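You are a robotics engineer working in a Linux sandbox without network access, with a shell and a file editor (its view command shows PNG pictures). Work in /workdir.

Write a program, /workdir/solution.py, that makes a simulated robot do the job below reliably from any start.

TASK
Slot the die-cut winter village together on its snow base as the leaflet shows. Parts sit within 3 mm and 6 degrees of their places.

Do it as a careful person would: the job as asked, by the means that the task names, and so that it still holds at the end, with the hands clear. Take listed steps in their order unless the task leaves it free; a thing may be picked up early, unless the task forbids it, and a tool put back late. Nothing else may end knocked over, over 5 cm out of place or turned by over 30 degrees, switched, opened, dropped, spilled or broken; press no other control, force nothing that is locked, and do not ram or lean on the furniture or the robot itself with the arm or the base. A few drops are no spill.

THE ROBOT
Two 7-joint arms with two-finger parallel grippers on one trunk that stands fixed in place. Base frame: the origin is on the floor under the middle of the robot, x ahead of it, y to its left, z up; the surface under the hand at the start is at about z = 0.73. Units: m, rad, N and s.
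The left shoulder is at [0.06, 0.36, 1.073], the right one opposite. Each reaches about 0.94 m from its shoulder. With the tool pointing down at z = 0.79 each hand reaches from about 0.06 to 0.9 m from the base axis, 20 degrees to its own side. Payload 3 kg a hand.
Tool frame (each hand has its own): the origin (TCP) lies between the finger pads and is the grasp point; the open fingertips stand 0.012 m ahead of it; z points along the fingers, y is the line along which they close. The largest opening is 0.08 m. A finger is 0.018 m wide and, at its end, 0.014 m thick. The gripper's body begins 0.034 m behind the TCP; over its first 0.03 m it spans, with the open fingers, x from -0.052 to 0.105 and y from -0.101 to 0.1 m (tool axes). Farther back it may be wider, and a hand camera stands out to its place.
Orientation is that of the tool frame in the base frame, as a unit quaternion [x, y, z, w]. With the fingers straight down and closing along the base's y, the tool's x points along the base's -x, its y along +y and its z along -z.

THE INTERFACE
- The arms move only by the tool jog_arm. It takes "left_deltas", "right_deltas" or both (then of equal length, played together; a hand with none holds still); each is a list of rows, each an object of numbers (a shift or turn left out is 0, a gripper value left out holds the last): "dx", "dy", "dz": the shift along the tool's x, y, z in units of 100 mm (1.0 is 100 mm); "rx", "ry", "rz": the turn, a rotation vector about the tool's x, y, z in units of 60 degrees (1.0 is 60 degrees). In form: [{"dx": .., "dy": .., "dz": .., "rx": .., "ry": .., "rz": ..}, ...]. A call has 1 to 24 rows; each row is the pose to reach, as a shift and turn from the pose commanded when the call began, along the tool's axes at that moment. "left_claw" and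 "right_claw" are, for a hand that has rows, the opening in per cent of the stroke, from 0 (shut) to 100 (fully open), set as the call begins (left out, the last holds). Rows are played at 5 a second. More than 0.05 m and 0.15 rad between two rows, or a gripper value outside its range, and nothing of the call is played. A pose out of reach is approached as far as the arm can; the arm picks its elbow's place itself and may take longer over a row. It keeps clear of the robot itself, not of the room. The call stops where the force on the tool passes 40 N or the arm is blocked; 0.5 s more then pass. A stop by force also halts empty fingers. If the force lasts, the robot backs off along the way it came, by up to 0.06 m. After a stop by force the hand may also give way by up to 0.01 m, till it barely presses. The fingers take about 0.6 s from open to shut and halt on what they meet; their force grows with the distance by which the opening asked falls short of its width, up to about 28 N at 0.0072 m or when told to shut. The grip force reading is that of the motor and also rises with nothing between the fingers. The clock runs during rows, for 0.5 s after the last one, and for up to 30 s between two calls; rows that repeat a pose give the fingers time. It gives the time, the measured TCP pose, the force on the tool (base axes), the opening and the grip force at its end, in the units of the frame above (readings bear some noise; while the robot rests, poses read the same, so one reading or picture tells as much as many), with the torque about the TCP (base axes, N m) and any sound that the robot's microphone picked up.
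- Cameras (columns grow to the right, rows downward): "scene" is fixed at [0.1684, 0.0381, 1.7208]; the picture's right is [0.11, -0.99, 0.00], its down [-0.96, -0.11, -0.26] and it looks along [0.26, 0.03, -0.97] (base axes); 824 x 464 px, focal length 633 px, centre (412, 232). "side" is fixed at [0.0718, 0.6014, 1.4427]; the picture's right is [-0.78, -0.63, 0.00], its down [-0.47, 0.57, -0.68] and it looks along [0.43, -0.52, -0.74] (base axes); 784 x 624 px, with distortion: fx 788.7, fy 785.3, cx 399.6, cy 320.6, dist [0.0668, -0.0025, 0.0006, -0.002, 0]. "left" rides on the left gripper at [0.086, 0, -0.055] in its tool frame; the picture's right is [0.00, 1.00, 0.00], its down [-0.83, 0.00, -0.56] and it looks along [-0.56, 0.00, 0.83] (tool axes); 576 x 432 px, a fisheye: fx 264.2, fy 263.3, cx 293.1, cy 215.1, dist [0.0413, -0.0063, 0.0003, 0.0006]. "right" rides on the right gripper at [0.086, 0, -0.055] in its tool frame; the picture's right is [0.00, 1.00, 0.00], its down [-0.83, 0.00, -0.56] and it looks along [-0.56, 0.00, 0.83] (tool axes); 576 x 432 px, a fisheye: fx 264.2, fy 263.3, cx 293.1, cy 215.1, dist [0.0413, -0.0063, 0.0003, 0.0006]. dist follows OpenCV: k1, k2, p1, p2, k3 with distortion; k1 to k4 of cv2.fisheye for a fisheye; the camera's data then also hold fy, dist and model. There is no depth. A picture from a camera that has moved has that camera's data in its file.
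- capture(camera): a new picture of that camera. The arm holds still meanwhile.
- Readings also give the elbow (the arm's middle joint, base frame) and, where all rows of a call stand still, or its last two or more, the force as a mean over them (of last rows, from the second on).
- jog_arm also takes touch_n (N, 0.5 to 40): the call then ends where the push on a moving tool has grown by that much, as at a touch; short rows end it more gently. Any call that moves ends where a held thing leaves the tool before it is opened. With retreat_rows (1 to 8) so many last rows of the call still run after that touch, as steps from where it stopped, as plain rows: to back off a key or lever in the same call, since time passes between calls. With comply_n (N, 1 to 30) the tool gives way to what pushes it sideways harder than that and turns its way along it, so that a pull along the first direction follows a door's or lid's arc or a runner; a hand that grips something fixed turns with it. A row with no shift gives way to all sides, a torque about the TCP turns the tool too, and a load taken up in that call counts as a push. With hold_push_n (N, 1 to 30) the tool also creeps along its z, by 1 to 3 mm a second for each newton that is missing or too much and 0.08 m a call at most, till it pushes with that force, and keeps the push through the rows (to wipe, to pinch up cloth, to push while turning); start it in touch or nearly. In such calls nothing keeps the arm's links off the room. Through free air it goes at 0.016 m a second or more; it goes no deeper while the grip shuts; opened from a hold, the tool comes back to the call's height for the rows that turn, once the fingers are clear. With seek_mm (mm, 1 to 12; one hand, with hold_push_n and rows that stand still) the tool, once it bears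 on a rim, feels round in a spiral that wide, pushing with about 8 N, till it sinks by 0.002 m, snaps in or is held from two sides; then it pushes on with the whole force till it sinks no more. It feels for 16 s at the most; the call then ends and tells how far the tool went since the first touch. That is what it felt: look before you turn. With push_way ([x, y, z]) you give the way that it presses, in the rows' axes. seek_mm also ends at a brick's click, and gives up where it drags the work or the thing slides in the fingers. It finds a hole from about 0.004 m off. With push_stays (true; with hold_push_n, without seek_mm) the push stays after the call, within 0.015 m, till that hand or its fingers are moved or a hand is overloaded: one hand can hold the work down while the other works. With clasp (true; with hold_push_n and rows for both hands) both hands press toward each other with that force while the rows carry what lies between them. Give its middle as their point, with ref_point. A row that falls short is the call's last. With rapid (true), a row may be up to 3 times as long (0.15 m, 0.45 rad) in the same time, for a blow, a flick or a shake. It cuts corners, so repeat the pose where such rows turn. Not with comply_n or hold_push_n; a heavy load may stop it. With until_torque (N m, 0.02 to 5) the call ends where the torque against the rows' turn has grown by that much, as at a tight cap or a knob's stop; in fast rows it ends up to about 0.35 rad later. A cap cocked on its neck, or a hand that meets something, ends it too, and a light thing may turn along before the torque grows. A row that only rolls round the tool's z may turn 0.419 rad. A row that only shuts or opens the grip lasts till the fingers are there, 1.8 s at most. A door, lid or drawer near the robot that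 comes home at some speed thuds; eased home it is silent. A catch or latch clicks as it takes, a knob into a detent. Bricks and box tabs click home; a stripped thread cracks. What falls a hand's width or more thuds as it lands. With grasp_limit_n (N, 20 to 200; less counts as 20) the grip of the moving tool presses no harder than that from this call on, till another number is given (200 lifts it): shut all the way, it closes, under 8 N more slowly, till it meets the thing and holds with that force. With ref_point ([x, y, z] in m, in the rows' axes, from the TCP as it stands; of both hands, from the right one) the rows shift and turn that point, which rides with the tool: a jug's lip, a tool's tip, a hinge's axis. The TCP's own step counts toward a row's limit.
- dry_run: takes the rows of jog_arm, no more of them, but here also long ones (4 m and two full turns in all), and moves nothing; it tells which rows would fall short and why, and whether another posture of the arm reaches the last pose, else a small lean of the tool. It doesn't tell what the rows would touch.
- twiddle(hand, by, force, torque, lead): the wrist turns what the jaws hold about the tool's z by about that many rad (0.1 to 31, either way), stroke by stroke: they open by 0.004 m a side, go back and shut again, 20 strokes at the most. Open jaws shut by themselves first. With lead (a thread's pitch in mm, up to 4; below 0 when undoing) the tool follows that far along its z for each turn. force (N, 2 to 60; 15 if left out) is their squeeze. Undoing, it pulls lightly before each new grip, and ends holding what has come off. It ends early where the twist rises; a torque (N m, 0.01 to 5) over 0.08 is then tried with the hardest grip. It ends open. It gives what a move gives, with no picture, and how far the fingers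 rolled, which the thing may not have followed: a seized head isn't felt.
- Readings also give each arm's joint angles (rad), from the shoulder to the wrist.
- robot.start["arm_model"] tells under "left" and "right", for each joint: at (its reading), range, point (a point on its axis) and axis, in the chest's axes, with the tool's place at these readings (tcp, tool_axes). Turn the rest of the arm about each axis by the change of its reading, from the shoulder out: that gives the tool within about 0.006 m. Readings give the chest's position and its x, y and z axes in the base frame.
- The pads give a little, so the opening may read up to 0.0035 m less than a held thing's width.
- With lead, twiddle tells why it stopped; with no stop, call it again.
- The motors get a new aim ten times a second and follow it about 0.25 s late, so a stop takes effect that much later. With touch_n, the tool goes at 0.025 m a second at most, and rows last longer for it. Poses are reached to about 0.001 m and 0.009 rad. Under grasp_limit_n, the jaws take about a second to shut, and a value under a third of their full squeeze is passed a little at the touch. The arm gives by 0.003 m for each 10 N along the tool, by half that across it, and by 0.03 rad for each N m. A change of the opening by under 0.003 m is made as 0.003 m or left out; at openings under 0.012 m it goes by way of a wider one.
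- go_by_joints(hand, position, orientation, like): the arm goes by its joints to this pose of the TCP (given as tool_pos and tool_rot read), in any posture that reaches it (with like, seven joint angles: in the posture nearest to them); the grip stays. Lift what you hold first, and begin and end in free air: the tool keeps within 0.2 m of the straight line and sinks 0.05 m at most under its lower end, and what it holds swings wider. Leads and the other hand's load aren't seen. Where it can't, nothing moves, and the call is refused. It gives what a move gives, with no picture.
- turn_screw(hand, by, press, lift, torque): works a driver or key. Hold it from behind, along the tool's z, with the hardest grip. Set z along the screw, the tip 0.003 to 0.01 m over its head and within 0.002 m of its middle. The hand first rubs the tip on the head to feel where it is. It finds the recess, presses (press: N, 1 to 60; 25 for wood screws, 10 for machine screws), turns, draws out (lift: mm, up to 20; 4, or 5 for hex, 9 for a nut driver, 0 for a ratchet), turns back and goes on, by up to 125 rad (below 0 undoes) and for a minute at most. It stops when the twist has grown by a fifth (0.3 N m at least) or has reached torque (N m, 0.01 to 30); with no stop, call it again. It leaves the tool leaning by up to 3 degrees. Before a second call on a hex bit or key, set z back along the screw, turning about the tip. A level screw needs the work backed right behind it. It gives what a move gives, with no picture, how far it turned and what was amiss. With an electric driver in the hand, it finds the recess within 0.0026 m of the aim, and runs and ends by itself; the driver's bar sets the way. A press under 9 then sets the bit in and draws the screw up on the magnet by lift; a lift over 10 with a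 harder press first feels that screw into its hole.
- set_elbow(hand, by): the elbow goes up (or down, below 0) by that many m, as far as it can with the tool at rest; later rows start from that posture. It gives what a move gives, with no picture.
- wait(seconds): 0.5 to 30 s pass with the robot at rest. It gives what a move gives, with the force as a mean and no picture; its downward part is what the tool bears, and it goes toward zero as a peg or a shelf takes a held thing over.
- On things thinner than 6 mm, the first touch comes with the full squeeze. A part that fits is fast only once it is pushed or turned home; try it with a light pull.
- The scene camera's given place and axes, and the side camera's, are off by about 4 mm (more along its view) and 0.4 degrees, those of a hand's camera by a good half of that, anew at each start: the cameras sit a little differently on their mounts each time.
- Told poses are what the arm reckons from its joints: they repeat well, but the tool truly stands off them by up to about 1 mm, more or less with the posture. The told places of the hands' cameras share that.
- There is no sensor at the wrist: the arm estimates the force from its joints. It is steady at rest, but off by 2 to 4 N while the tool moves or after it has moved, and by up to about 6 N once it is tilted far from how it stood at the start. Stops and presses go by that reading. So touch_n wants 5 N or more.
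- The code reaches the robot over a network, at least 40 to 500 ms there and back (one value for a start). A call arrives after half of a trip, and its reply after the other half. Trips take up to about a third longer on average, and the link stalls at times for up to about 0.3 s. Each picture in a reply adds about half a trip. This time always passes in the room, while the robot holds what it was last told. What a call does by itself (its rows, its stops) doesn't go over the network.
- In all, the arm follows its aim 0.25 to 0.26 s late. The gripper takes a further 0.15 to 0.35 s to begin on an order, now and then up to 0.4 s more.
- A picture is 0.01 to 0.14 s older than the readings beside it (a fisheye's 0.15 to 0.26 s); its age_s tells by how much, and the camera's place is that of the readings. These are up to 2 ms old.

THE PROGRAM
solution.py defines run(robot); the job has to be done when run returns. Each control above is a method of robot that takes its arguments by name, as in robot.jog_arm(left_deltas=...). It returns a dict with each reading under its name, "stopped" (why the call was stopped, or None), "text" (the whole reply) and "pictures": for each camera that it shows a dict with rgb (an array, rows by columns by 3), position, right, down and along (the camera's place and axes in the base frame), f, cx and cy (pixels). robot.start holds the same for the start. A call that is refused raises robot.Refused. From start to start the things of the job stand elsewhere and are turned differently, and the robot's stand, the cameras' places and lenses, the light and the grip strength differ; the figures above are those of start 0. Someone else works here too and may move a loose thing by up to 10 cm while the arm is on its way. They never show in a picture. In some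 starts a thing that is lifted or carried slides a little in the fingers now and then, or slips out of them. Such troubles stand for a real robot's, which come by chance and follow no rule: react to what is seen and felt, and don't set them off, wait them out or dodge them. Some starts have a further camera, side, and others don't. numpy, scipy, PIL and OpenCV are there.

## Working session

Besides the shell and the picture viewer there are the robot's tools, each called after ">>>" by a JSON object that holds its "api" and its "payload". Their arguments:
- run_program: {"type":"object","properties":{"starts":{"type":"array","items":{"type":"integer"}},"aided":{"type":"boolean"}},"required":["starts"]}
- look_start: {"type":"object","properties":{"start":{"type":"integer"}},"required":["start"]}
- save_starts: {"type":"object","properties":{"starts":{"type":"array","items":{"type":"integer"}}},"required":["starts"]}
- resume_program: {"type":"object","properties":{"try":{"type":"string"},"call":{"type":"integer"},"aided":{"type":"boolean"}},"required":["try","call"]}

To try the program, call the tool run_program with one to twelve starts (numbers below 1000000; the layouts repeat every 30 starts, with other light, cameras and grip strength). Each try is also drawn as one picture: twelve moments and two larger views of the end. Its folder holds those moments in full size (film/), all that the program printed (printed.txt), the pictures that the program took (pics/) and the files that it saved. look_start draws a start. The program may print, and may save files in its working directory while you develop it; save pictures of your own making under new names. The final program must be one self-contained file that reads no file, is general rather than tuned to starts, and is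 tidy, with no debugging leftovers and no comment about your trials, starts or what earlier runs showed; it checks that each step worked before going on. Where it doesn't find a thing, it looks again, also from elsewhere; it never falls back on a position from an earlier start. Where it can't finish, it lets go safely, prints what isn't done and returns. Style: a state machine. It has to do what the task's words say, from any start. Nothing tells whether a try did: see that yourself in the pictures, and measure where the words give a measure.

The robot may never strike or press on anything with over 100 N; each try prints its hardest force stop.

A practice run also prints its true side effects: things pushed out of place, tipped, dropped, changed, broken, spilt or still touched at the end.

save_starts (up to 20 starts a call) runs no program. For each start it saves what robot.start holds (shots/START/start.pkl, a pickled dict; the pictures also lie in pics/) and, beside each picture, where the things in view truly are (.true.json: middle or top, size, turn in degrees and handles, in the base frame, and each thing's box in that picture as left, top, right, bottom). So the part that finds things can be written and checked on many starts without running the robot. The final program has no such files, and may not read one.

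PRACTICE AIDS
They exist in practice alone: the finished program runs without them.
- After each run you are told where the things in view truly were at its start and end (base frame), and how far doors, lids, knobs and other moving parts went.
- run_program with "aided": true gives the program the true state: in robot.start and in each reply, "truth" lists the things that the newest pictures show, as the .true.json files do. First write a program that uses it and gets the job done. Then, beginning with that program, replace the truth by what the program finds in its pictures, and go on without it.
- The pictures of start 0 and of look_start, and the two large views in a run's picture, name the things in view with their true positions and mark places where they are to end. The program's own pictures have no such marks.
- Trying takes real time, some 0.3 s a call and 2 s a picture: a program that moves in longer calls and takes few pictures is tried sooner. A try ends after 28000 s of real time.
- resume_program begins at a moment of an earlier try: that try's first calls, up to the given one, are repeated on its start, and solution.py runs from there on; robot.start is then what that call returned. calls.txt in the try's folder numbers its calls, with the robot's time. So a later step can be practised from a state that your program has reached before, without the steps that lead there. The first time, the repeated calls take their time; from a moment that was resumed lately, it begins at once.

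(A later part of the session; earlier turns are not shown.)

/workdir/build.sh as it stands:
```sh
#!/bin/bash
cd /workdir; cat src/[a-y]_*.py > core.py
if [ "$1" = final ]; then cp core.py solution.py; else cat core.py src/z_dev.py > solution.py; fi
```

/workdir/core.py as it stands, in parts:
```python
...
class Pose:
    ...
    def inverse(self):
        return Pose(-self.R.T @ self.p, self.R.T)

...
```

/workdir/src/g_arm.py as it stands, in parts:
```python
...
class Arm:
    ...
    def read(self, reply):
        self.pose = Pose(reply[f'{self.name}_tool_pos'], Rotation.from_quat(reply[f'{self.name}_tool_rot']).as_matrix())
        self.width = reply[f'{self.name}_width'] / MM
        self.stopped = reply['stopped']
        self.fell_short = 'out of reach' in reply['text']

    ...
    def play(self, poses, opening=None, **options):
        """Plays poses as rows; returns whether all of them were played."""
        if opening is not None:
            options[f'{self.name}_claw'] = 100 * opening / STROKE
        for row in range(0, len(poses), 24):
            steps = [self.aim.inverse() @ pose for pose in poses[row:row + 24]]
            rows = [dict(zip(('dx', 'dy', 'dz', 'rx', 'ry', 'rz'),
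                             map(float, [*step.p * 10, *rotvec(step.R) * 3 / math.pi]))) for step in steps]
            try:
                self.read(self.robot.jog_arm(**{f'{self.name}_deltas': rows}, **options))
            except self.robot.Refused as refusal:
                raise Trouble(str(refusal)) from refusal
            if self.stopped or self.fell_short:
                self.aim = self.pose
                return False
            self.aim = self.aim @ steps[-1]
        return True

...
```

```bash
cd /workdir; cat src/h_job.py src/z_dev.py
```

```text
# ---------------------------------------------------------------- the job

BASE_HEIGHT = 0.757     # first guess only: it is measured by touch
TRAVEL = 0.21           # over the base, for moves by the joints
SURVEY = (((-0.1, 0.35, 0.26), (0.07, 0.34, 0.22)), ((-0.13, 0.12, 0.24),),
          ((-0.17, 0.41, 0.24), (0.0, 0.3, 0.2), (-0.04, 0.22, 0.22)))
NUDGES = ((0, 0), (0, 2), (0, -2), (1.3, 0), (-1.3, 0), (0, 4), (0, -4), (0, 6), (0, -6), (0, 8), (0, -8))
ATTEMPTS = 5


class State(Enum):
    FIND_BASE = auto()
    CALIBRATE = auto()
    SURVEY = auto()
    CHOOSE = auto()
    LOCATE = auto()
    GRASP = auto()
    CARRY = auto()
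    INSERT = auto()
    RELEASE = auto()
    CHECK = auto()
    ADJUST = auto()
    BACK_OFF = auto()
    PUT_BACK = auto()
    REVIEW = auto()
    FINISH = auto()


@dataclass(eq=False)
class Piece:
    """A piece that has been seen, with its pose in the base's frame."""
    kind: Kind
    pose: Pose
    score: float = 1.0


def facing(pose, way):
    """The pose or its half turn, whichever has its y axis toward `way`: a piece is the same both ways round."""
    return pose if pose.R[:, 1] @ way >= 0 else pose @ flat_pose(0, 0, 0, 180)


def eye_pose(eye, way):
    """The tool's pose, fingers down, that has the camera at `eye` and on the side `way` of the fingers."""
    turned = turn('z', math.degrees(math.atan2(-way[1], -way[0]))) @ DOWN
    return Pose(eye - turned @ EYE, turned)


class Job:
    """The state machine: each state is a method that returns the next state."""

    def __init__(self, robot):
        self.robot = robot
        self.left, self.right = Arm(robot, 'left'), Arm(robot, 'right')
        self.arm = None                 # the working arm
        self.pieces = []                # seen beside the base
        self.done = []                  # places that are filled
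        self.unreviewed = [place for place in PLACES if place.kind in (BACKDROP, ROOF)][::-1]
        self.tries = {place: 0 for place in PLACES}
        self.place = self.piece = None  # being worked on
        self.hold = None                # the tool's pose in the frame of the piece that it holds
        self.origin = None              # the tool's pose where it took that piece

    def run(self):
        state = State.FIND_BASE
        while state is not State.FINISH:
            try:
                state = getattr(self, state.name.lower())()
            except Trouble as trouble:
                print(f'{state.name}: {trouble}')
                state = State.BACK_OFF if self.place and self.try_again() else State.FINISH
        self.finish()

    # ---- helpers

    def try_again(self):
        self.tries[self.place] += 1
        return self.tries[self.place] < ATTEMPTS

    def use(self, arm):
        """Makes one arm the working one, with the other parked."""
        if arm is not self.arm:
            self.park(self.left if arm is self.right else self.right)
            self.arm = arm
        return arm

    def park(self, arm):
        _, y, z = arm.base.p
        goal = eye_pose(np.array([0.57, y + arm.side * 0.54, z + 0.42]), (0, arm.side))
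        if np.linalg.norm(arm.aim.p - goal.p) > 0.02:
            arm.rise_to(z + TRAVEL)
            arm.swing(goal)

    def travel(self, goal):
        """Takes the empty working hand over everything to a pose, in a fresh posture."""
        arm = self.arm
        height = arm.base.p[2] + TRAVEL
        arm.rise_to(height)
        arm.swing(goal.at_height(max(height, goal.p[2])))
        arm.move(goal, opening=20)

    def handier(self, pose, may_cross):
        """The arm on a piece's side or, where the piece lies too close under that shoulder, the other one."""
        near, far = (self.left, self.right) if pose.p[1] > 0 else (self.right, self.left)
        wrist = (near.base @ pose)([0, 0, WRIST + 0.04])
        return far if may_cross and near.distance(wrist) < 0.33 and far.distance(wrist) < 0.78 else near

    def standing(self, without=None):
        """Kind and pose of all that is known to stand on the base or beside it, as the working arm sees it."""
        things = [thing for thing in self.done + self.pieces if thing is not without]
        return [(thing.kind, self.arm.base @ thing.pose) for thing in things]

    def obstacles(self, without=None):
        return self.arm.boxes() + [bounds(kind, pose) for kind, pose in self.standing(without)]

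    def visible_edges(self, picture, base, boxes):
        edges = base_edges(self.done)
        points = base(edges[:, 0])
        return edges[picture.shows(picture.project(points)) & ~hidden(points, picture.pose.p, boxes)]

    def track_base(self, picture, boxes):
        """Updates the working arm's estimate of the base; returns whether the base was where it was expected."""
        edges = self.visible_edges(picture, self.arm.base, boxes)
        base, (match,) = fit_edges([(picture, edges)], self.arm.base, LEVEL, (4, 2))
        if len(match.points) < max(25, 0.5 * len(edges)):
            return False
        self.arm.base = base
        return True

    def note_pieces(self, picture):
        """Adds what a picture shows to the list of pieces, keeping the better of two sightings at one spot."""
        base, boxes = self.arm.base, self.arm.boxes()
        seen = [(score, kind, pose) for score, kind, pose in search_roofs(picture, base)
                if score > 0.67 and np.linalg.norm(pose.p - picture.pose.p) < 0.38]
        for _, kind, pose in search_racks(picture, base, BOARDS):
            score, pose, share = fit_piece(picture, kind, pose, (3, 4), boxes, kind.sunk)
            if score > 0.66 and share > 0.6:
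                seen.append((score, kind, pose))
        for score, kind, pose in seen:
            pose = base.inverse() @ pose
            rivals = [piece for piece in self.pieces if np.linalg.norm((piece.pose.p - pose.p)[:2]) < 0.035]
            if not on_base(pose.p) and all(score > piece.score for piece in rivals):
                self.pieces = [piece for piece in self.pieces if piece not in rivals] + [Piece(kind, pose, score)]

    def missing(self):
        """The kinds of which fewer pieces have been found than places are open."""
        wanted = [place.kind for place in PLACES if place not in self.done]
        found = [piece.kind for piece in self.pieces]
        return {kind for kind in wanted if wanted.count(kind) > found.count(kind)}

    def seat(self, place):
        """A place's pose, its y axis toward the side on which the working hand's camera rides there."""
        return self.arm.base @ facing(place.pose, [-1, 0, 0] if place.crosswise else [0, self.arm.side, 0])

    def planned_hold(self):
        place = self.place
        lean = place.lean * np.sign(place.y * self.arm.side)
        return Pose([0, place.aside * MM, place.grip * MM], turn('x', -lean) @ turn('z', -90) @ DOWN)

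    def take(self, pose, opening):
        """Comes down over the piece at a pose and shuts the fingers on it."""
        arm, kind, hold = self.arm, self.place.kind, self.planned_hold()
        goal = pose @ hold
        over = goal.shifted(pose.R[:, 2] * ((kind.height + 5) * MM + FINGERTIP - hold.p[2]))
        above = arm.reachable(over)
        arm.move(above.at_height(max(arm.aim.p[2], above.p[2])), above.raised(0.01), above,
                 opening=opening + 2 * np.linalg.norm(above.p - over.p) / MM)
        if arm.feel(goal, pace=3 * MM):
            raise Trouble(f'the fingers met something over the {kind.name}')
        arm.grip(0)
        if not arm.holding:
            raise Trouble(f'the {kind.name} is not between the fingers')
        self.origin = arm.pose
        self.hold = Pose(pose.inverse()(arm.pose.p) * (0, 1, 1), hold.R)

    def convey(self, goal):
        """Lifts the held piece just over all that stands near its way and takes it over a pose of the tool."""
        arm, held = self.arm, self.place.kind
        way = np.linspace(arm.aim.p[:2], goal.p[:2], 30)
        tops = [pose.p[2] + kind.height * MM for kind, pose in self.standing()
                if np.linalg.norm(way - pose.p[:2], axis=1).min() < (kind.half + held.half + 25) * MM]
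        height = max([arm.base.p[2] + 0.025, *tops]) + (12 + TAB_DEPTH) * MM + self.hold.p[2]
        arm.play(arm.path([arm.aim.raised(0.012)], pace=4 * MM))
        self.expect_held()
        arm.move(arm.aim.at_height(height), goal.at_height(height))
        self.expect_held()

    def expect_held(self):
        if not self.arm.holding:
            raise Trouble(f'the {self.place.kind.name} is no longer held')

    def sink(self, goal, guided):
        """Lowers the held piece by feel, wiggling it free where it catches in its slot; returns whether it got home."""
        arm, caught = self.arm, math.inf
        while True:
            arm.feel(goal.raised(-2.5 * MM))
            self.expect_held()
            height = (arm.pose.p[2] - goal.p[2]) / MM
            if not 2.5 < height < min(guided, caught - 1.2):
                return height < 5.5
            caught = height
            arm.wiggle(goal.raised((height - 2.5) * MM))

    def lower(self, seat, hover, guided):
        """Lowers the held piece into a seat; where it lands beside its slot, tries again a little to each side."""
        arm = self.arm
        for across, along in NUDGES:
            goal = seat @ Pose([across * MM, along * MM, 0]) @ self.hold
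            arm.move(arm.aim.at_height(goal.p[2] + hover), goal.raised(hover), pace=6 * MM)
            if self.sink(goal, guided):
                return True
        return False

    def let_go(self, opening):
        """Takes the load off, opens in two steps so that the piece can't tip, and draws the fingers off it."""
        arm = self.arm
        arm.play([arm.aim.at_height(arm.pose.p[2])] * 2)
        arm.grip(LOOSE)
        if opening > LOOSE:
            arm.grip(opening)
        arm.move(arm.aim.raised(0.022), pace=6 * MM)
        self.hold = None

    def inspect(self, place):
        """Looks at a place: (how well its piece is recognised there, the piece's pose in the frame of its seat)."""
        arm = self.arm
        seat = self.seat(place)
        away = arm.base.R @ ([0, arm.side * 0.085, 0] if place.crosswise else [-0.085, 0, 0])
        eye = seat([0, 0.05, 0]) + away * (place.kind is not ROOF)
        goal = eye_pose(eye, seat.R[:, 1]).at_height(arm.base.p[2] + 0.125)
        arm.move(arm.aim.at_height(max(goal.p[2], arm.aim.p[2])), goal)
        picture = arm.look()
        self.track_base(picture, self.obstacles())
        seat = self.seat(place)
        if place.kind is ROOF:
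            score, seen = fit_roof([picture], seat, seated=True)
        else:
            free = (1, 4) if place.kind is BACKDROP else (0, 1, 4, 5)
            score, seen, _ = fit_piece(picture, place.kind, seat, free, self.obstacles(place))
        return score, seat.inverse() @ seen

    # ---- states

    def find_base(self):
        score, base = max((search_base(Picture(data), BASE_HEIGHT) for data in self.robot.start['pictures'].values()),
                          key=first)
        for arm in (self.left, self.right):
            if score < 0.6:
                arm.move(Pose([0.5, arm.side * 0.2, 1.1], DOWN))
                score, base = search_base(arm.look(), BASE_HEIGHT)
        if score < 0.6:
            print('The snow base was not found.')
            return State.FINISH
        self.left.base = self.right.base = base
        return State.CALIBRATE

    def calibrate(self):
        """Each hand looks at the base with its wrist at several turns and feels its height."""
        for arm in (self.right, self.left):
            self.use(arm)
            views = []
            for x, y, yaw in ((-0.03, 0.07, 0), (0.02, 0, 0), (0, 0, 90), (-0.03, 0, 170), (-0.03, 0.06, 90)):
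                goal = arm.base @ Pose([x, y * arm.side, 0.125], turn('z', -arm.side * yaw) @ DOWN)
                if views:
                    arm.move(goal)
                else:
                    self.travel(goal)
                picture = arm.look()
                _, guess = search_base(picture, arm.base.p[2])
                edges = self.visible_edges(picture, guess, arm.boxes())
                base, (match,) = fit_edges([(picture, edges)], guess, ANY, (8, 4, 2, 2))
                if len(match.points) < 0.5 * len(edges):
                    raise Trouble('the base does not look as it should')
                views.append((picture, match))
            base = flat_pose(*base.p, base.yaw)
            spot = base @ Pose([-0.045, arm.side * 0.06, FINGERTIP], turn('z', -arm.side * 90) @ DOWN)
            arm.move(spot.raised(0.018), opening=0)
            if not arm.feel(spot.raised(-0.017), pace=1.5 * MM):
                raise Trouble('the base was not felt')
            top = arm.pose.p[2] - FINGERTIP
            arm.move(spot.raised(0.1))
            arm.mount, base, _ = calibrate(views, base, top)
            arm.base = flat_pose(*base.p, base.yaw)
        return State.SURVEY

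    def survey(self):
        """Looks over the mat from one spot after another until a piece is known for every open place."""
        for spots in SURVEY:
            for arm in sorted((self.left, self.right), key=lambda arm: arm is not self.arm):
                for x, y, z in spots:
                    if self.missing():
                        self.use(arm)
                        goal = eye_pose(arm.base([x, arm.side * y, z]), (0, arm.side))
                        self.travel(goal.shifted([max(0.4 - goal.p[0], 0), 0, 0]))
                        self.note_pieces(arm.look())
        return State.CHOOSE

    def choose(self):
        """Takes up the next open place in the leaflet's order, with the nearest piece and the handier arm."""
        self.place = next((place for place in PLACES if place not in self.done), None)
        if self.place is None:
            return State.REVIEW
        pieces = [piece for piece in self.pieces if piece.kind is self.place.kind]
        if not pieces:
            return State.SURVEY if self.try_again() else State.FINISH
        self.piece = min(pieces, key=lambda piece: np.linalg.norm(piece.pose.p - self.place.pose.p))
        self.use(self.handier(self.piece.pose, may_cross=self.piece.kind is ROOF))
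        return State.LOCATE

    def locate(self):
        """Measures the piece from close by, with the wrist turned as it will be for the grasp."""
        arm, piece = self.arm, self.piece
        pose = arm.base @ piece.pose
        if piece.kind is ROOF:
            way = np.array([-0.6, arm.side, 0])
            ridge = facing(pose, way).R[:, 1]
            self.travel(eye_pose(pose.raised(0.23).p + ridge * 0.04, ridge))
            picture = arm.look()
            score, _, pose = max(search_roofs(picture, arm.base, near=pose.p), key=first, default=(0, ROOF, pose))
            if score > 0.55:
                pose = facing(pose, way)
                arm.move(pose @ self.planned_hold().raised(0.065))
                score, pose = fit_roof([arm.look(), picture], pose)
            found = score > 0.55
        else:
            pose = facing(pose, [0, arm.side, 0])
            toward_middle = arm.base.R[:, 0] * (0.08 if piece.pose.p[0] < -0.03 else -0.08)
            self.travel(eye_pose(pose([0, 0.05, 0.18]) + toward_middle, pose.R[:, 1]))
            score, pose, _ = fit_piece(arm.look(), piece.kind, pose, LEVEL, self.obstacles(piece), piece.kind.sunk)
            found = score > 0.68
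        if not found:
            self.pieces.remove(piece)
            return State.SURVEY if self.try_again() else State.FINISH
        piece.pose = arm.base.inverse() @ pose
        return State.GRASP

    def grasp(self):
        self.take(self.arm.base @ self.piece.pose, opening=20)
        self.pieces.remove(self.piece)
        return State.CARRY

    def carry(self):
        self.convey((self.seat(self.place) @ self.hold).shifted(self.arm.base.R[:, 0] * self.place.detour * MM))
        return State.INSERT

    def insert(self):
        """Measures the base once more from just over the place, and slots the piece in."""
        arm, place = self.arm, self.place
        detour = arm.base.R[:, 0] * place.detour * MM
        start = (place.entry + 6) * MM
        arm.move((self.seat(place) @ self.hold).shifted(detour).raised(start), pace=0.015)
        held = bounds(place.kind, (arm.pose @ self.hold.inverse()).raised(-TAB_DEPTH * MM))
        if not self.track_base(arm.look(), self.obstacles() + [held]):
            raise Trouble('the base is not where it was')
        hover = 14 * MM if place.slots else start
        if place.detour and arm.feel((self.seat(place) @ self.hold).shifted(detour).raised(hover), pace=3 * MM):
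            raise Trouble(f'the {place.kind.name} met something on its way down')
        if not self.lower(self.seat(place), hover, place.guided):
            raise Trouble(f'the {place.kind.name} does not go in')
        return State.RELEASE

    def release(self):
        self.let_go(self.place.opening)
        if self.place not in self.done:
            self.done.append(self.place)
        return State.CHECK

    def check(self):
        """Looks whether the piece sits as it should. The backdrop's lean counts once nothing can brush it any more."""
        place = self.place
        score, error = self.inspect(place)
        if score < 0.6:
            self.done.remove(place)
            raise Trouble(f'the {place} is not there')
        middle = UP * place.kind.height / 2 * MM
        off, turned = np.linalg.norm(error(middle) - middle) / MM, math.degrees(np.linalg.norm(rotvec(error.R)))
        strict = place.kind is ROOF or (place.kind is BACKDROP and len(self.done) == len(PLACES))
        if (off < (1.6 if strict else 4.2) and turned < (3.5 if strict else 5.5)) or not self.try_again():
            return State.CHOOSE
        self.piece = Piece(place.kind, self.arm.base.inverse() @ self.seat(place) @ error)
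        return State.ADJUST

    def adjust(self):
        """Takes a badly seated piece again: a roof is set anew, a board is stood upright and pressed home."""
        arm, place = self.arm, self.place
        pose = arm.base @ self.piece.pose
        if place.kind is ROOF:
            self.take(pose, opening=20)
            self.done.remove(place)
            return State.CARRY
        seat = self.seat(place)
        self.take(seat.at_height(pose.p[2]), opening=20 if place.kind is BACKDROP else place.opening)
        self.sink(seat @ self.hold, place.guided)
        return State.RELEASE

    def back_off(self):
        """After any trouble: frees the hand, and has a piece that it still holds put back."""
        arm = self.arm
        if self.hold and arm.holding and self.place not in self.done:
            return State.PUT_BACK
        self.hold = None
        arm.grip(max(arm.width, 12))
        arm.rise_to(arm.base.p[2] + 0.13)
        return State.CHOOSE

    def put_back(self):
        """Returns the held piece to where it was taken, so that it can be taken afresh."""
        arm, kind = self.arm, self.place.kind
        arm.rise_to((self.seat(self.place) @ self.hold).p[2] + self.place.entry * MM)
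        self.convey(self.origin)
        self.lower(self.origin @ self.hold.inverse(), 14 * MM, 0 if kind is ROOF else TAB_DEPTH - 0.9)
        self.let_go(12)
        self.pieces.append(self.piece)
        return State.CHOOSE

    def review(self):
        """Checks once more the pieces that later work may have shifted."""
        if not self.unreviewed:
            return State.FINISH
        self.place = self.unreviewed.pop(0)
        return State.CHECK

    def finish(self):
        for arm in (self.left, self.right):
            if arm.base is not None:
                self.park(arm)
        for place in PLACES:
            if place not in self.done:
                print(f'Not done: {place}')


def run(robot):
    Job(robot).run()


# ======== development logging (not part of the final file)
import builtins, pickle, time, traceback
_f = open('out.txt', 'w')
_S = dict(n=0, pic=0, t=0, truth=None, log=[])
def print(*a):
    if not str(a[0]).startswith('Not done'): builtins.print('[%d p%d %.0fs]' % (_S['n'], _S['pic'], _S['t']), *a, file=_f, flush=True)
def _r(v, k=1000, d=1): return np.round(np.asarray(v) * k, d).tolist()
class _Proxy:
    def __init__(s, r): s.r = r; s.start = r.start; s.Refused = r.Refused
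    def __getattr__(s, name):
        def call(**kw):
            _S['n'] += 1
            try: o = getattr(s.r, name)(**kw)
            except s.r.Refused as e:
                print('REFUSED', name, str(e)[:300]); raise
            if name == 'capture':
                _S['pic'] += 1
                if o.get('truth') is not None: _S['truth'] = o['truth']
            else: _S['t'] = o['t']
            _S['log'].append((_S['n'], name, {k: v for k, v in kw.items() if 'deltas' not in k}, {k: v for k, v in o.items() if k not in ('pictures', 'arm_model')}))
            if o.get('stopped') and 'as was asked' not in o['stopped']: print('STOP', o['stopped'][:150])
            for l in o['text'].split('\n'):
                if 'heard' in l or 'leant' in l or 'out of reach' in l: print('TEXT', l[:190])
            if 'right_elbow' in o and _S.get('job') and _S['job'].right.base is not None and o['right_elbow'][1] - _S['job'].right.base.p[1] < -0.475: print('ELBOW', _r(o['right_elbow'][1] - _S['job'].right.base.p[1]), o['right_tool_pos'], o['right_joint angles'])
            return o
        return call
def _wrap(owner, name, after, before=None):
    old = getattr(owner, name) if not isinstance(owner, dict) else owner[name]
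    def new(*a, **k):
        b = before(*a, **k) if before else None
        o = old(*a, **k); after(o, b, *a, **k); return o
    if isinstance(owner, dict): owner[name] = new
    else: setattr(owner, name, new)
def _q(a):
    o = [l for l in _S['log'] if l[1] != 'capture'][-1][3]
    return 'q%s elb%s' % (_r(o[a.name + '_joint angles'], 1, 2), _r(o[a.name + '_elbow'], 1, 2))
def _last(a, key): return [l for l in _S['log'] if l[1] != 'capture'][-1][3][a.name + '_' + key]
_wrap(globals(), 'calibrate', lambda o, b, *a: print('cal', _r(o[0].p), _r(rotvec(o[0].R)), _r(o[1].p), _r(rotvec(o[1].R), 57.3, 2), round(o[2], 2)))
_wrap(Arm, 'swing', lambda o, b, a, g: np.linalg.norm(a.pose.p - g.p) > .002 and print('  swing', a.name, _r(g.p, 1, 2), 'err', _r(a.pose.p - g.p), _q(a)))
_wrap(Arm, 'feel', lambda o, b, a, *g, **k: o and print('  feel', o, 'rest', _r(a.pose.p - g[-1].p), 'F', _last(a, 'wrist_force'), 'w', round(a.width, 1)))
_wrap(Job, 'track_base', lambda o, b, j, *a: print('  track', o, _r((b.inverse() @ j.arm.base).p[:2], d=2), round(j.arm.base.yaw - b.yaw, 2), _S.get('fb')), lambda j, *a: j.arm.base)
_wrap(globals(), 'fit_edges', lambda o, b, v, *a, **k: _S.update(fb=[(len(m.points), len(e)) for m, (_, e) in zip(o[1], v)]))
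_wrap(globals(), 'fit_piece', lambda o, b, *a, **k: _S.update(fp=(round(o[0], 2), round(float(o[2]), 2))))
_wrap(globals(), 'fit_roof', lambda o, b, *a, **k: _S.update(fp=(round(float(o[0]), 2), _S['fb'])))
_wrap(Job, 'survey', lambda o, b, j: print('survey', len(j.pieces), 'min', round(min([p.score for p in j.pieces] + [1]), 2), [k.name for k in j.missing()], [(_r(p.pose.p[:2], d=0), round(float(p.score), 2)) for p in j.pieces if p.kind is ROOF]))
_wrap(Job, 'locate', lambda o, b, j: print('locate', j.place, j.arm.name, o.name, _S['fp'], 'moved', _r((j.piece.pose.p - b.p)[:2]), 'yaw', round(j.piece.pose.yaw, 1), *([_r(j.piece.pose.p), _r(j.piece.pose.R[:2, 2], 57, 0)] if j.piece.kind is ROOF else [])), lambda j: j.piece.pose)
_wrap(Job, 'grasp', lambda o, b, j: print('  grasp w', round(j.arm.width, 1), 'hold', _r(j.hold.p), 'F', _last(j.arm, 'wrist_force'), _q(j.arm)))
_wrap(Arm, 'wiggle', lambda o, b, a, g: print('  WIGGLE'))
_wrap(Job, 'adjust', lambda o, b, j: print('ADJUST', j.place))
_wrap(Job, 'put_back', lambda o, b, j: print('PUT_BACK', j.place))
_wrap(Job, 'sink', lambda o, b, j, g, *a: print('  sink' if o else '  MISS', _r(j.arm.pose.p - g.p)))
_wrap(Job, 'inspect', lambda o, b, j, p: print('  inspect', p, _S['fp'], _r(o[1].p), _r(rotvec(o[1].R), 57.3), 'mid', _r(o[1]([0, 0, p.kind.height / 2000]) - [0, 0, p.kind.height / 2000])))
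def run(robot):
    t = time.process_time()
    try:
        job = _S['job'] = Job(_Proxy(robot)); job.run()
    except Exception:
        print(traceback.format_exc()); builtins.print('EXC', traceback.format_exc()[-600:])
    print('cpu', round(time.process_time() - t))
    pickle.dump(_S['log'], open('log.pkl', 'wb'))
```

```bash
cd /workdir; python - <<'E'
import re
s=open('src/g_arm.py').read()
s=s.replace("""            steps = [self.aim.inverse() @ pose for pose in poses[row:row + 24]]
""","""            batch = poses[row:row + 24]
            steps = [self.aim.inverse() @ pose for pose in batch]
""").replace("self.aim = self.aim @ steps[-1]","self.aim = batch[-1]")
open('src/g_arm.py','w').write(s)
E
./build.sh; grep -n -B8 -A6 MISS runs/015_start0/out.txt | cut -c1-190 | head -90; cat rep.py; cat off.py
```

```text
29-[122 p25 243s]   feel True rest [0.5, -0.0, 1.9] F [-0.3, -1.0, 2.5] w 2.3
30-[122 p25 243s]   sink [0.5, -0.0, -0.6]
31-[128 p26 253s]   track True [-0.65, 0.33] -0.07 [(432, 472)]
32-[128 p26 253s]   inspect red side at (4, 25.5) (0.88, 1.0) [0.0, 0.5, 1.6] [-0.6, -1.1, -0.0] mid [-0.3, 0.7, 1.6]
33-[132 p27 260s] locate blue side at (4, -70.5) right GRASP (0.93, 1.0) moved [0.9, -0.7] yaw 179.9
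34-[135 p27 267s]   grasp w 2.3 hold [-0.0, 8.7, 30.0] F [0.7, 0.3, 1.8] q[0.57, 0.21, 0.04, 2.83, -0.06, 0.11, -0.9] elb[0.18, -0.28, 1.36]
35-[139 p28 276s]   track True [0.55, -0.04] -0.07 [(288, 319)]
36-[141 p28 279s]   feel True rest [0.4, 0.6, 10.4] F [0.7, -0.2, 1.2] w 2.3
37:[141 p28 279s]   MISS [0.4, 0.6, 7.9]
38-[143 p28 283s]   feel True rest [1.1, -0.0, 9.6] F [0.5, 0.6, 2.9] w 2.3
39-[144 p28 288s]   WIGGLE
40-[145 p28 289s]   feel True rest [-0.0, 0.1, 9.5] F [3.0, -0.1, 3.4] w 2.3
41:[145 p28 289s]   MISS [-0.0, 0.1, 7.0]
42-[147 p28 293s]   feel True rest [-1.5, -0.3, 8.1] F [0.5, 0.1, -0.3] w 2.3
43-[148 p28 297s]   WIGGLE
44-[149 p28 298s]   feel True rest [-0.4, -0.2, 8.5] F [-3.6, -2.1, 2.8] w 2.3
45:[149 p28 298s]   MISS [-0.4, -0.2, 6.0]
46-[151 p28 302s]   feel True rest [0.9, 0.5, 10.2] F [-0.4, -0.4, 2.3] w 2.3
47:[151 p28 302s]   MISS [0.9, 0.5, 7.7]
48-[153 p28 306s]   feel True rest [0.1, -0.1, 2.0] F [1.3, -0.4, 1.8] w 2.3
49-[153 p28 306s]   sink [0.1, -0.1, -0.5]
50-[159 p29 315s]   track True [-0.02, -0.64] 0.09 [(280, 298)]
51-[159 p29 315s]   inspect blue side at (4, -70.5) (0.94, 1.0) [0.0, 0.2, 0.4] [-0.3, -1.0, -0.0] mid [-0.3, 0.2, 0.4]
52-[164 p30 325s] locate blue side at (4, -25.5) left GRASP (0.92, 1.0) moved [1.4, 0.2] yaw -0.4
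53-[167 p30 332s]   grasp w 2.3 hold [0.0, 8.7, 30.2] F [0.3, -0.1, 1.8] q[0.28, 0.13, -0.02, 3.0, 0.01, 0.02, -1.32] elb[0.18, 0.33, 1.38]
--
113-[363 p61 696s]   track True [0.18, -1.32] 0.07 [(66, 66)]
114-[363 p61 696s]   inspect forked fir half at (-34, 108) (0.88, 1.0) [-0.0, -0.6, -0.3] [-0.3, -0.3, -0.0] mid [-0.2, -0.5, -0.3]
115-[368 p62 706s] locate starred fir half at (26, 112) left GRASP (0.91, 1.0) moved [1.0, 0.2] yaw 0.5
116-[371 p62 713s]   grasp w 2.6 hold [0.0, 0.3, 72.2] F [0.3, -0.2, 2.2] q[0.26, 0.22, -0.06, 2.6, 0.04, 0.33, -1.4] elb[0.2, 0.33, 1.36]
117-[375 p63 720s]   track True [-0.6, 0.08] 0.01 [(156, 156)]
118-[378 p63 730s]   feel True rest [1.4, -0.3, 12.6] F [-0.3, 0.4, 2.5] w 2.6
119-[379 p63 734s]   WIGGLE
120-[380 p63 735s]   feel True rest [-0.4, -0.1, 12.6] F [-0.1, 0.1, 1.2] w 2.6
121:[380 p63 735s]   MISS [-0.4, -0.1, 10.1]
122-[382 p63 743s]   feel True rest [0.2, 0.3, 32.4] F [0.0, -0.2, 2.0] w 2.6
123:[382 p63 743s]   MISS [0.2, 0.3, 29.9]
124-[385 p63 752s]   feel True rest [-0.8, 0.1, 12.6] F [0.8, -0.3, 1.4] w 2.6
125-[386 p63 757s]   WIGGLE
126-[387 p63 759s]   feel True rest [0.3, -0.3, 3.1] F [0.2, 0.3, 2.0] w 2.6
127-[387 p63 759s]   sink [0.3, -0.3, 0.6]
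128-[393 p64 769s]   track True [0.68, -0.38] -0.07 [(88, 88)]
129-[393 p64 769s]   inspect starred fir half at (26, 112) (0.95, 0.62) [-0.0, -0.7, 1.1] [-0.6, 0.1, 0.0] mid [0.1, -0.3, 1.1]
"""Summary of runs: python rep.py 015 [v]"""
import sys,glob,re,pickle,numpy as np
from core import PLACES
for d in sorted(glob.glob(f'runs/{sys.argv[1]}_*'),key=lambda d:int(d.split('start')[1])):
    try: L=open(d+'/out.txt').read().split('\n')
    except Exception as e: print(d,e);continue
    odd=[l for l in L if re.search(r'STOP|TEXT|REFUSED|ELBOW|ADJUST|PUT_BACK|MISS|Traceback|Error|[A-Z]{4}: |track False|swing|SURVEY|FINISH|DROP',l)]
    sv=[l for l in L if '] survey' in l]
    print('==',d[5:],L[-2][:40],'wiggles',sum('WIGGLE' in l for l in L),'sinks',sum(' sink' in l for l in L),'surveys',len(sv),sv[0][:14] if sv else '')
    for l in odd[:int(sys.argv[2]) if len(sys.argv)>2 else 8]: print('   ',l[:150])
from core import *
import json,glob,re,pickle,ast
def files(run): return sorted(f for f in glob.glob(f'runs/{run}/pics/*.png') if not f.split('/')[-1].startswith('000_'))
def cals(run):
    out={}
    for side,l in zip(('right','left'),[l for l in open(f'runs/{run}/out.txt') if '] cal ' in l]):
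        a,b,c,d=[np.array(ast.literal_eval(x)) for x in re.findall(r'\[[^\]]*,[^\]]*\]',l)]
        out[side]=(Pose(a*MM,rotation(b*MM)),flat_pose(*c*MM,d[2]))
    return out
def pic(run,n):
    f=files(run)[n-1];side='left' if 'left' in f else 'right';m,b=cals(run)[side]
    d=json.load(open(f[:-4]+'.json'));d['rgb']=cv2.imread(f)[...,::-1]
    p=Picture(d,m);p.side=side;p.base=b;p.file=f
    return p
def show(p):return np.ascontiguousarray(p.rgb[...,::-1].astype(np.uint8))
```

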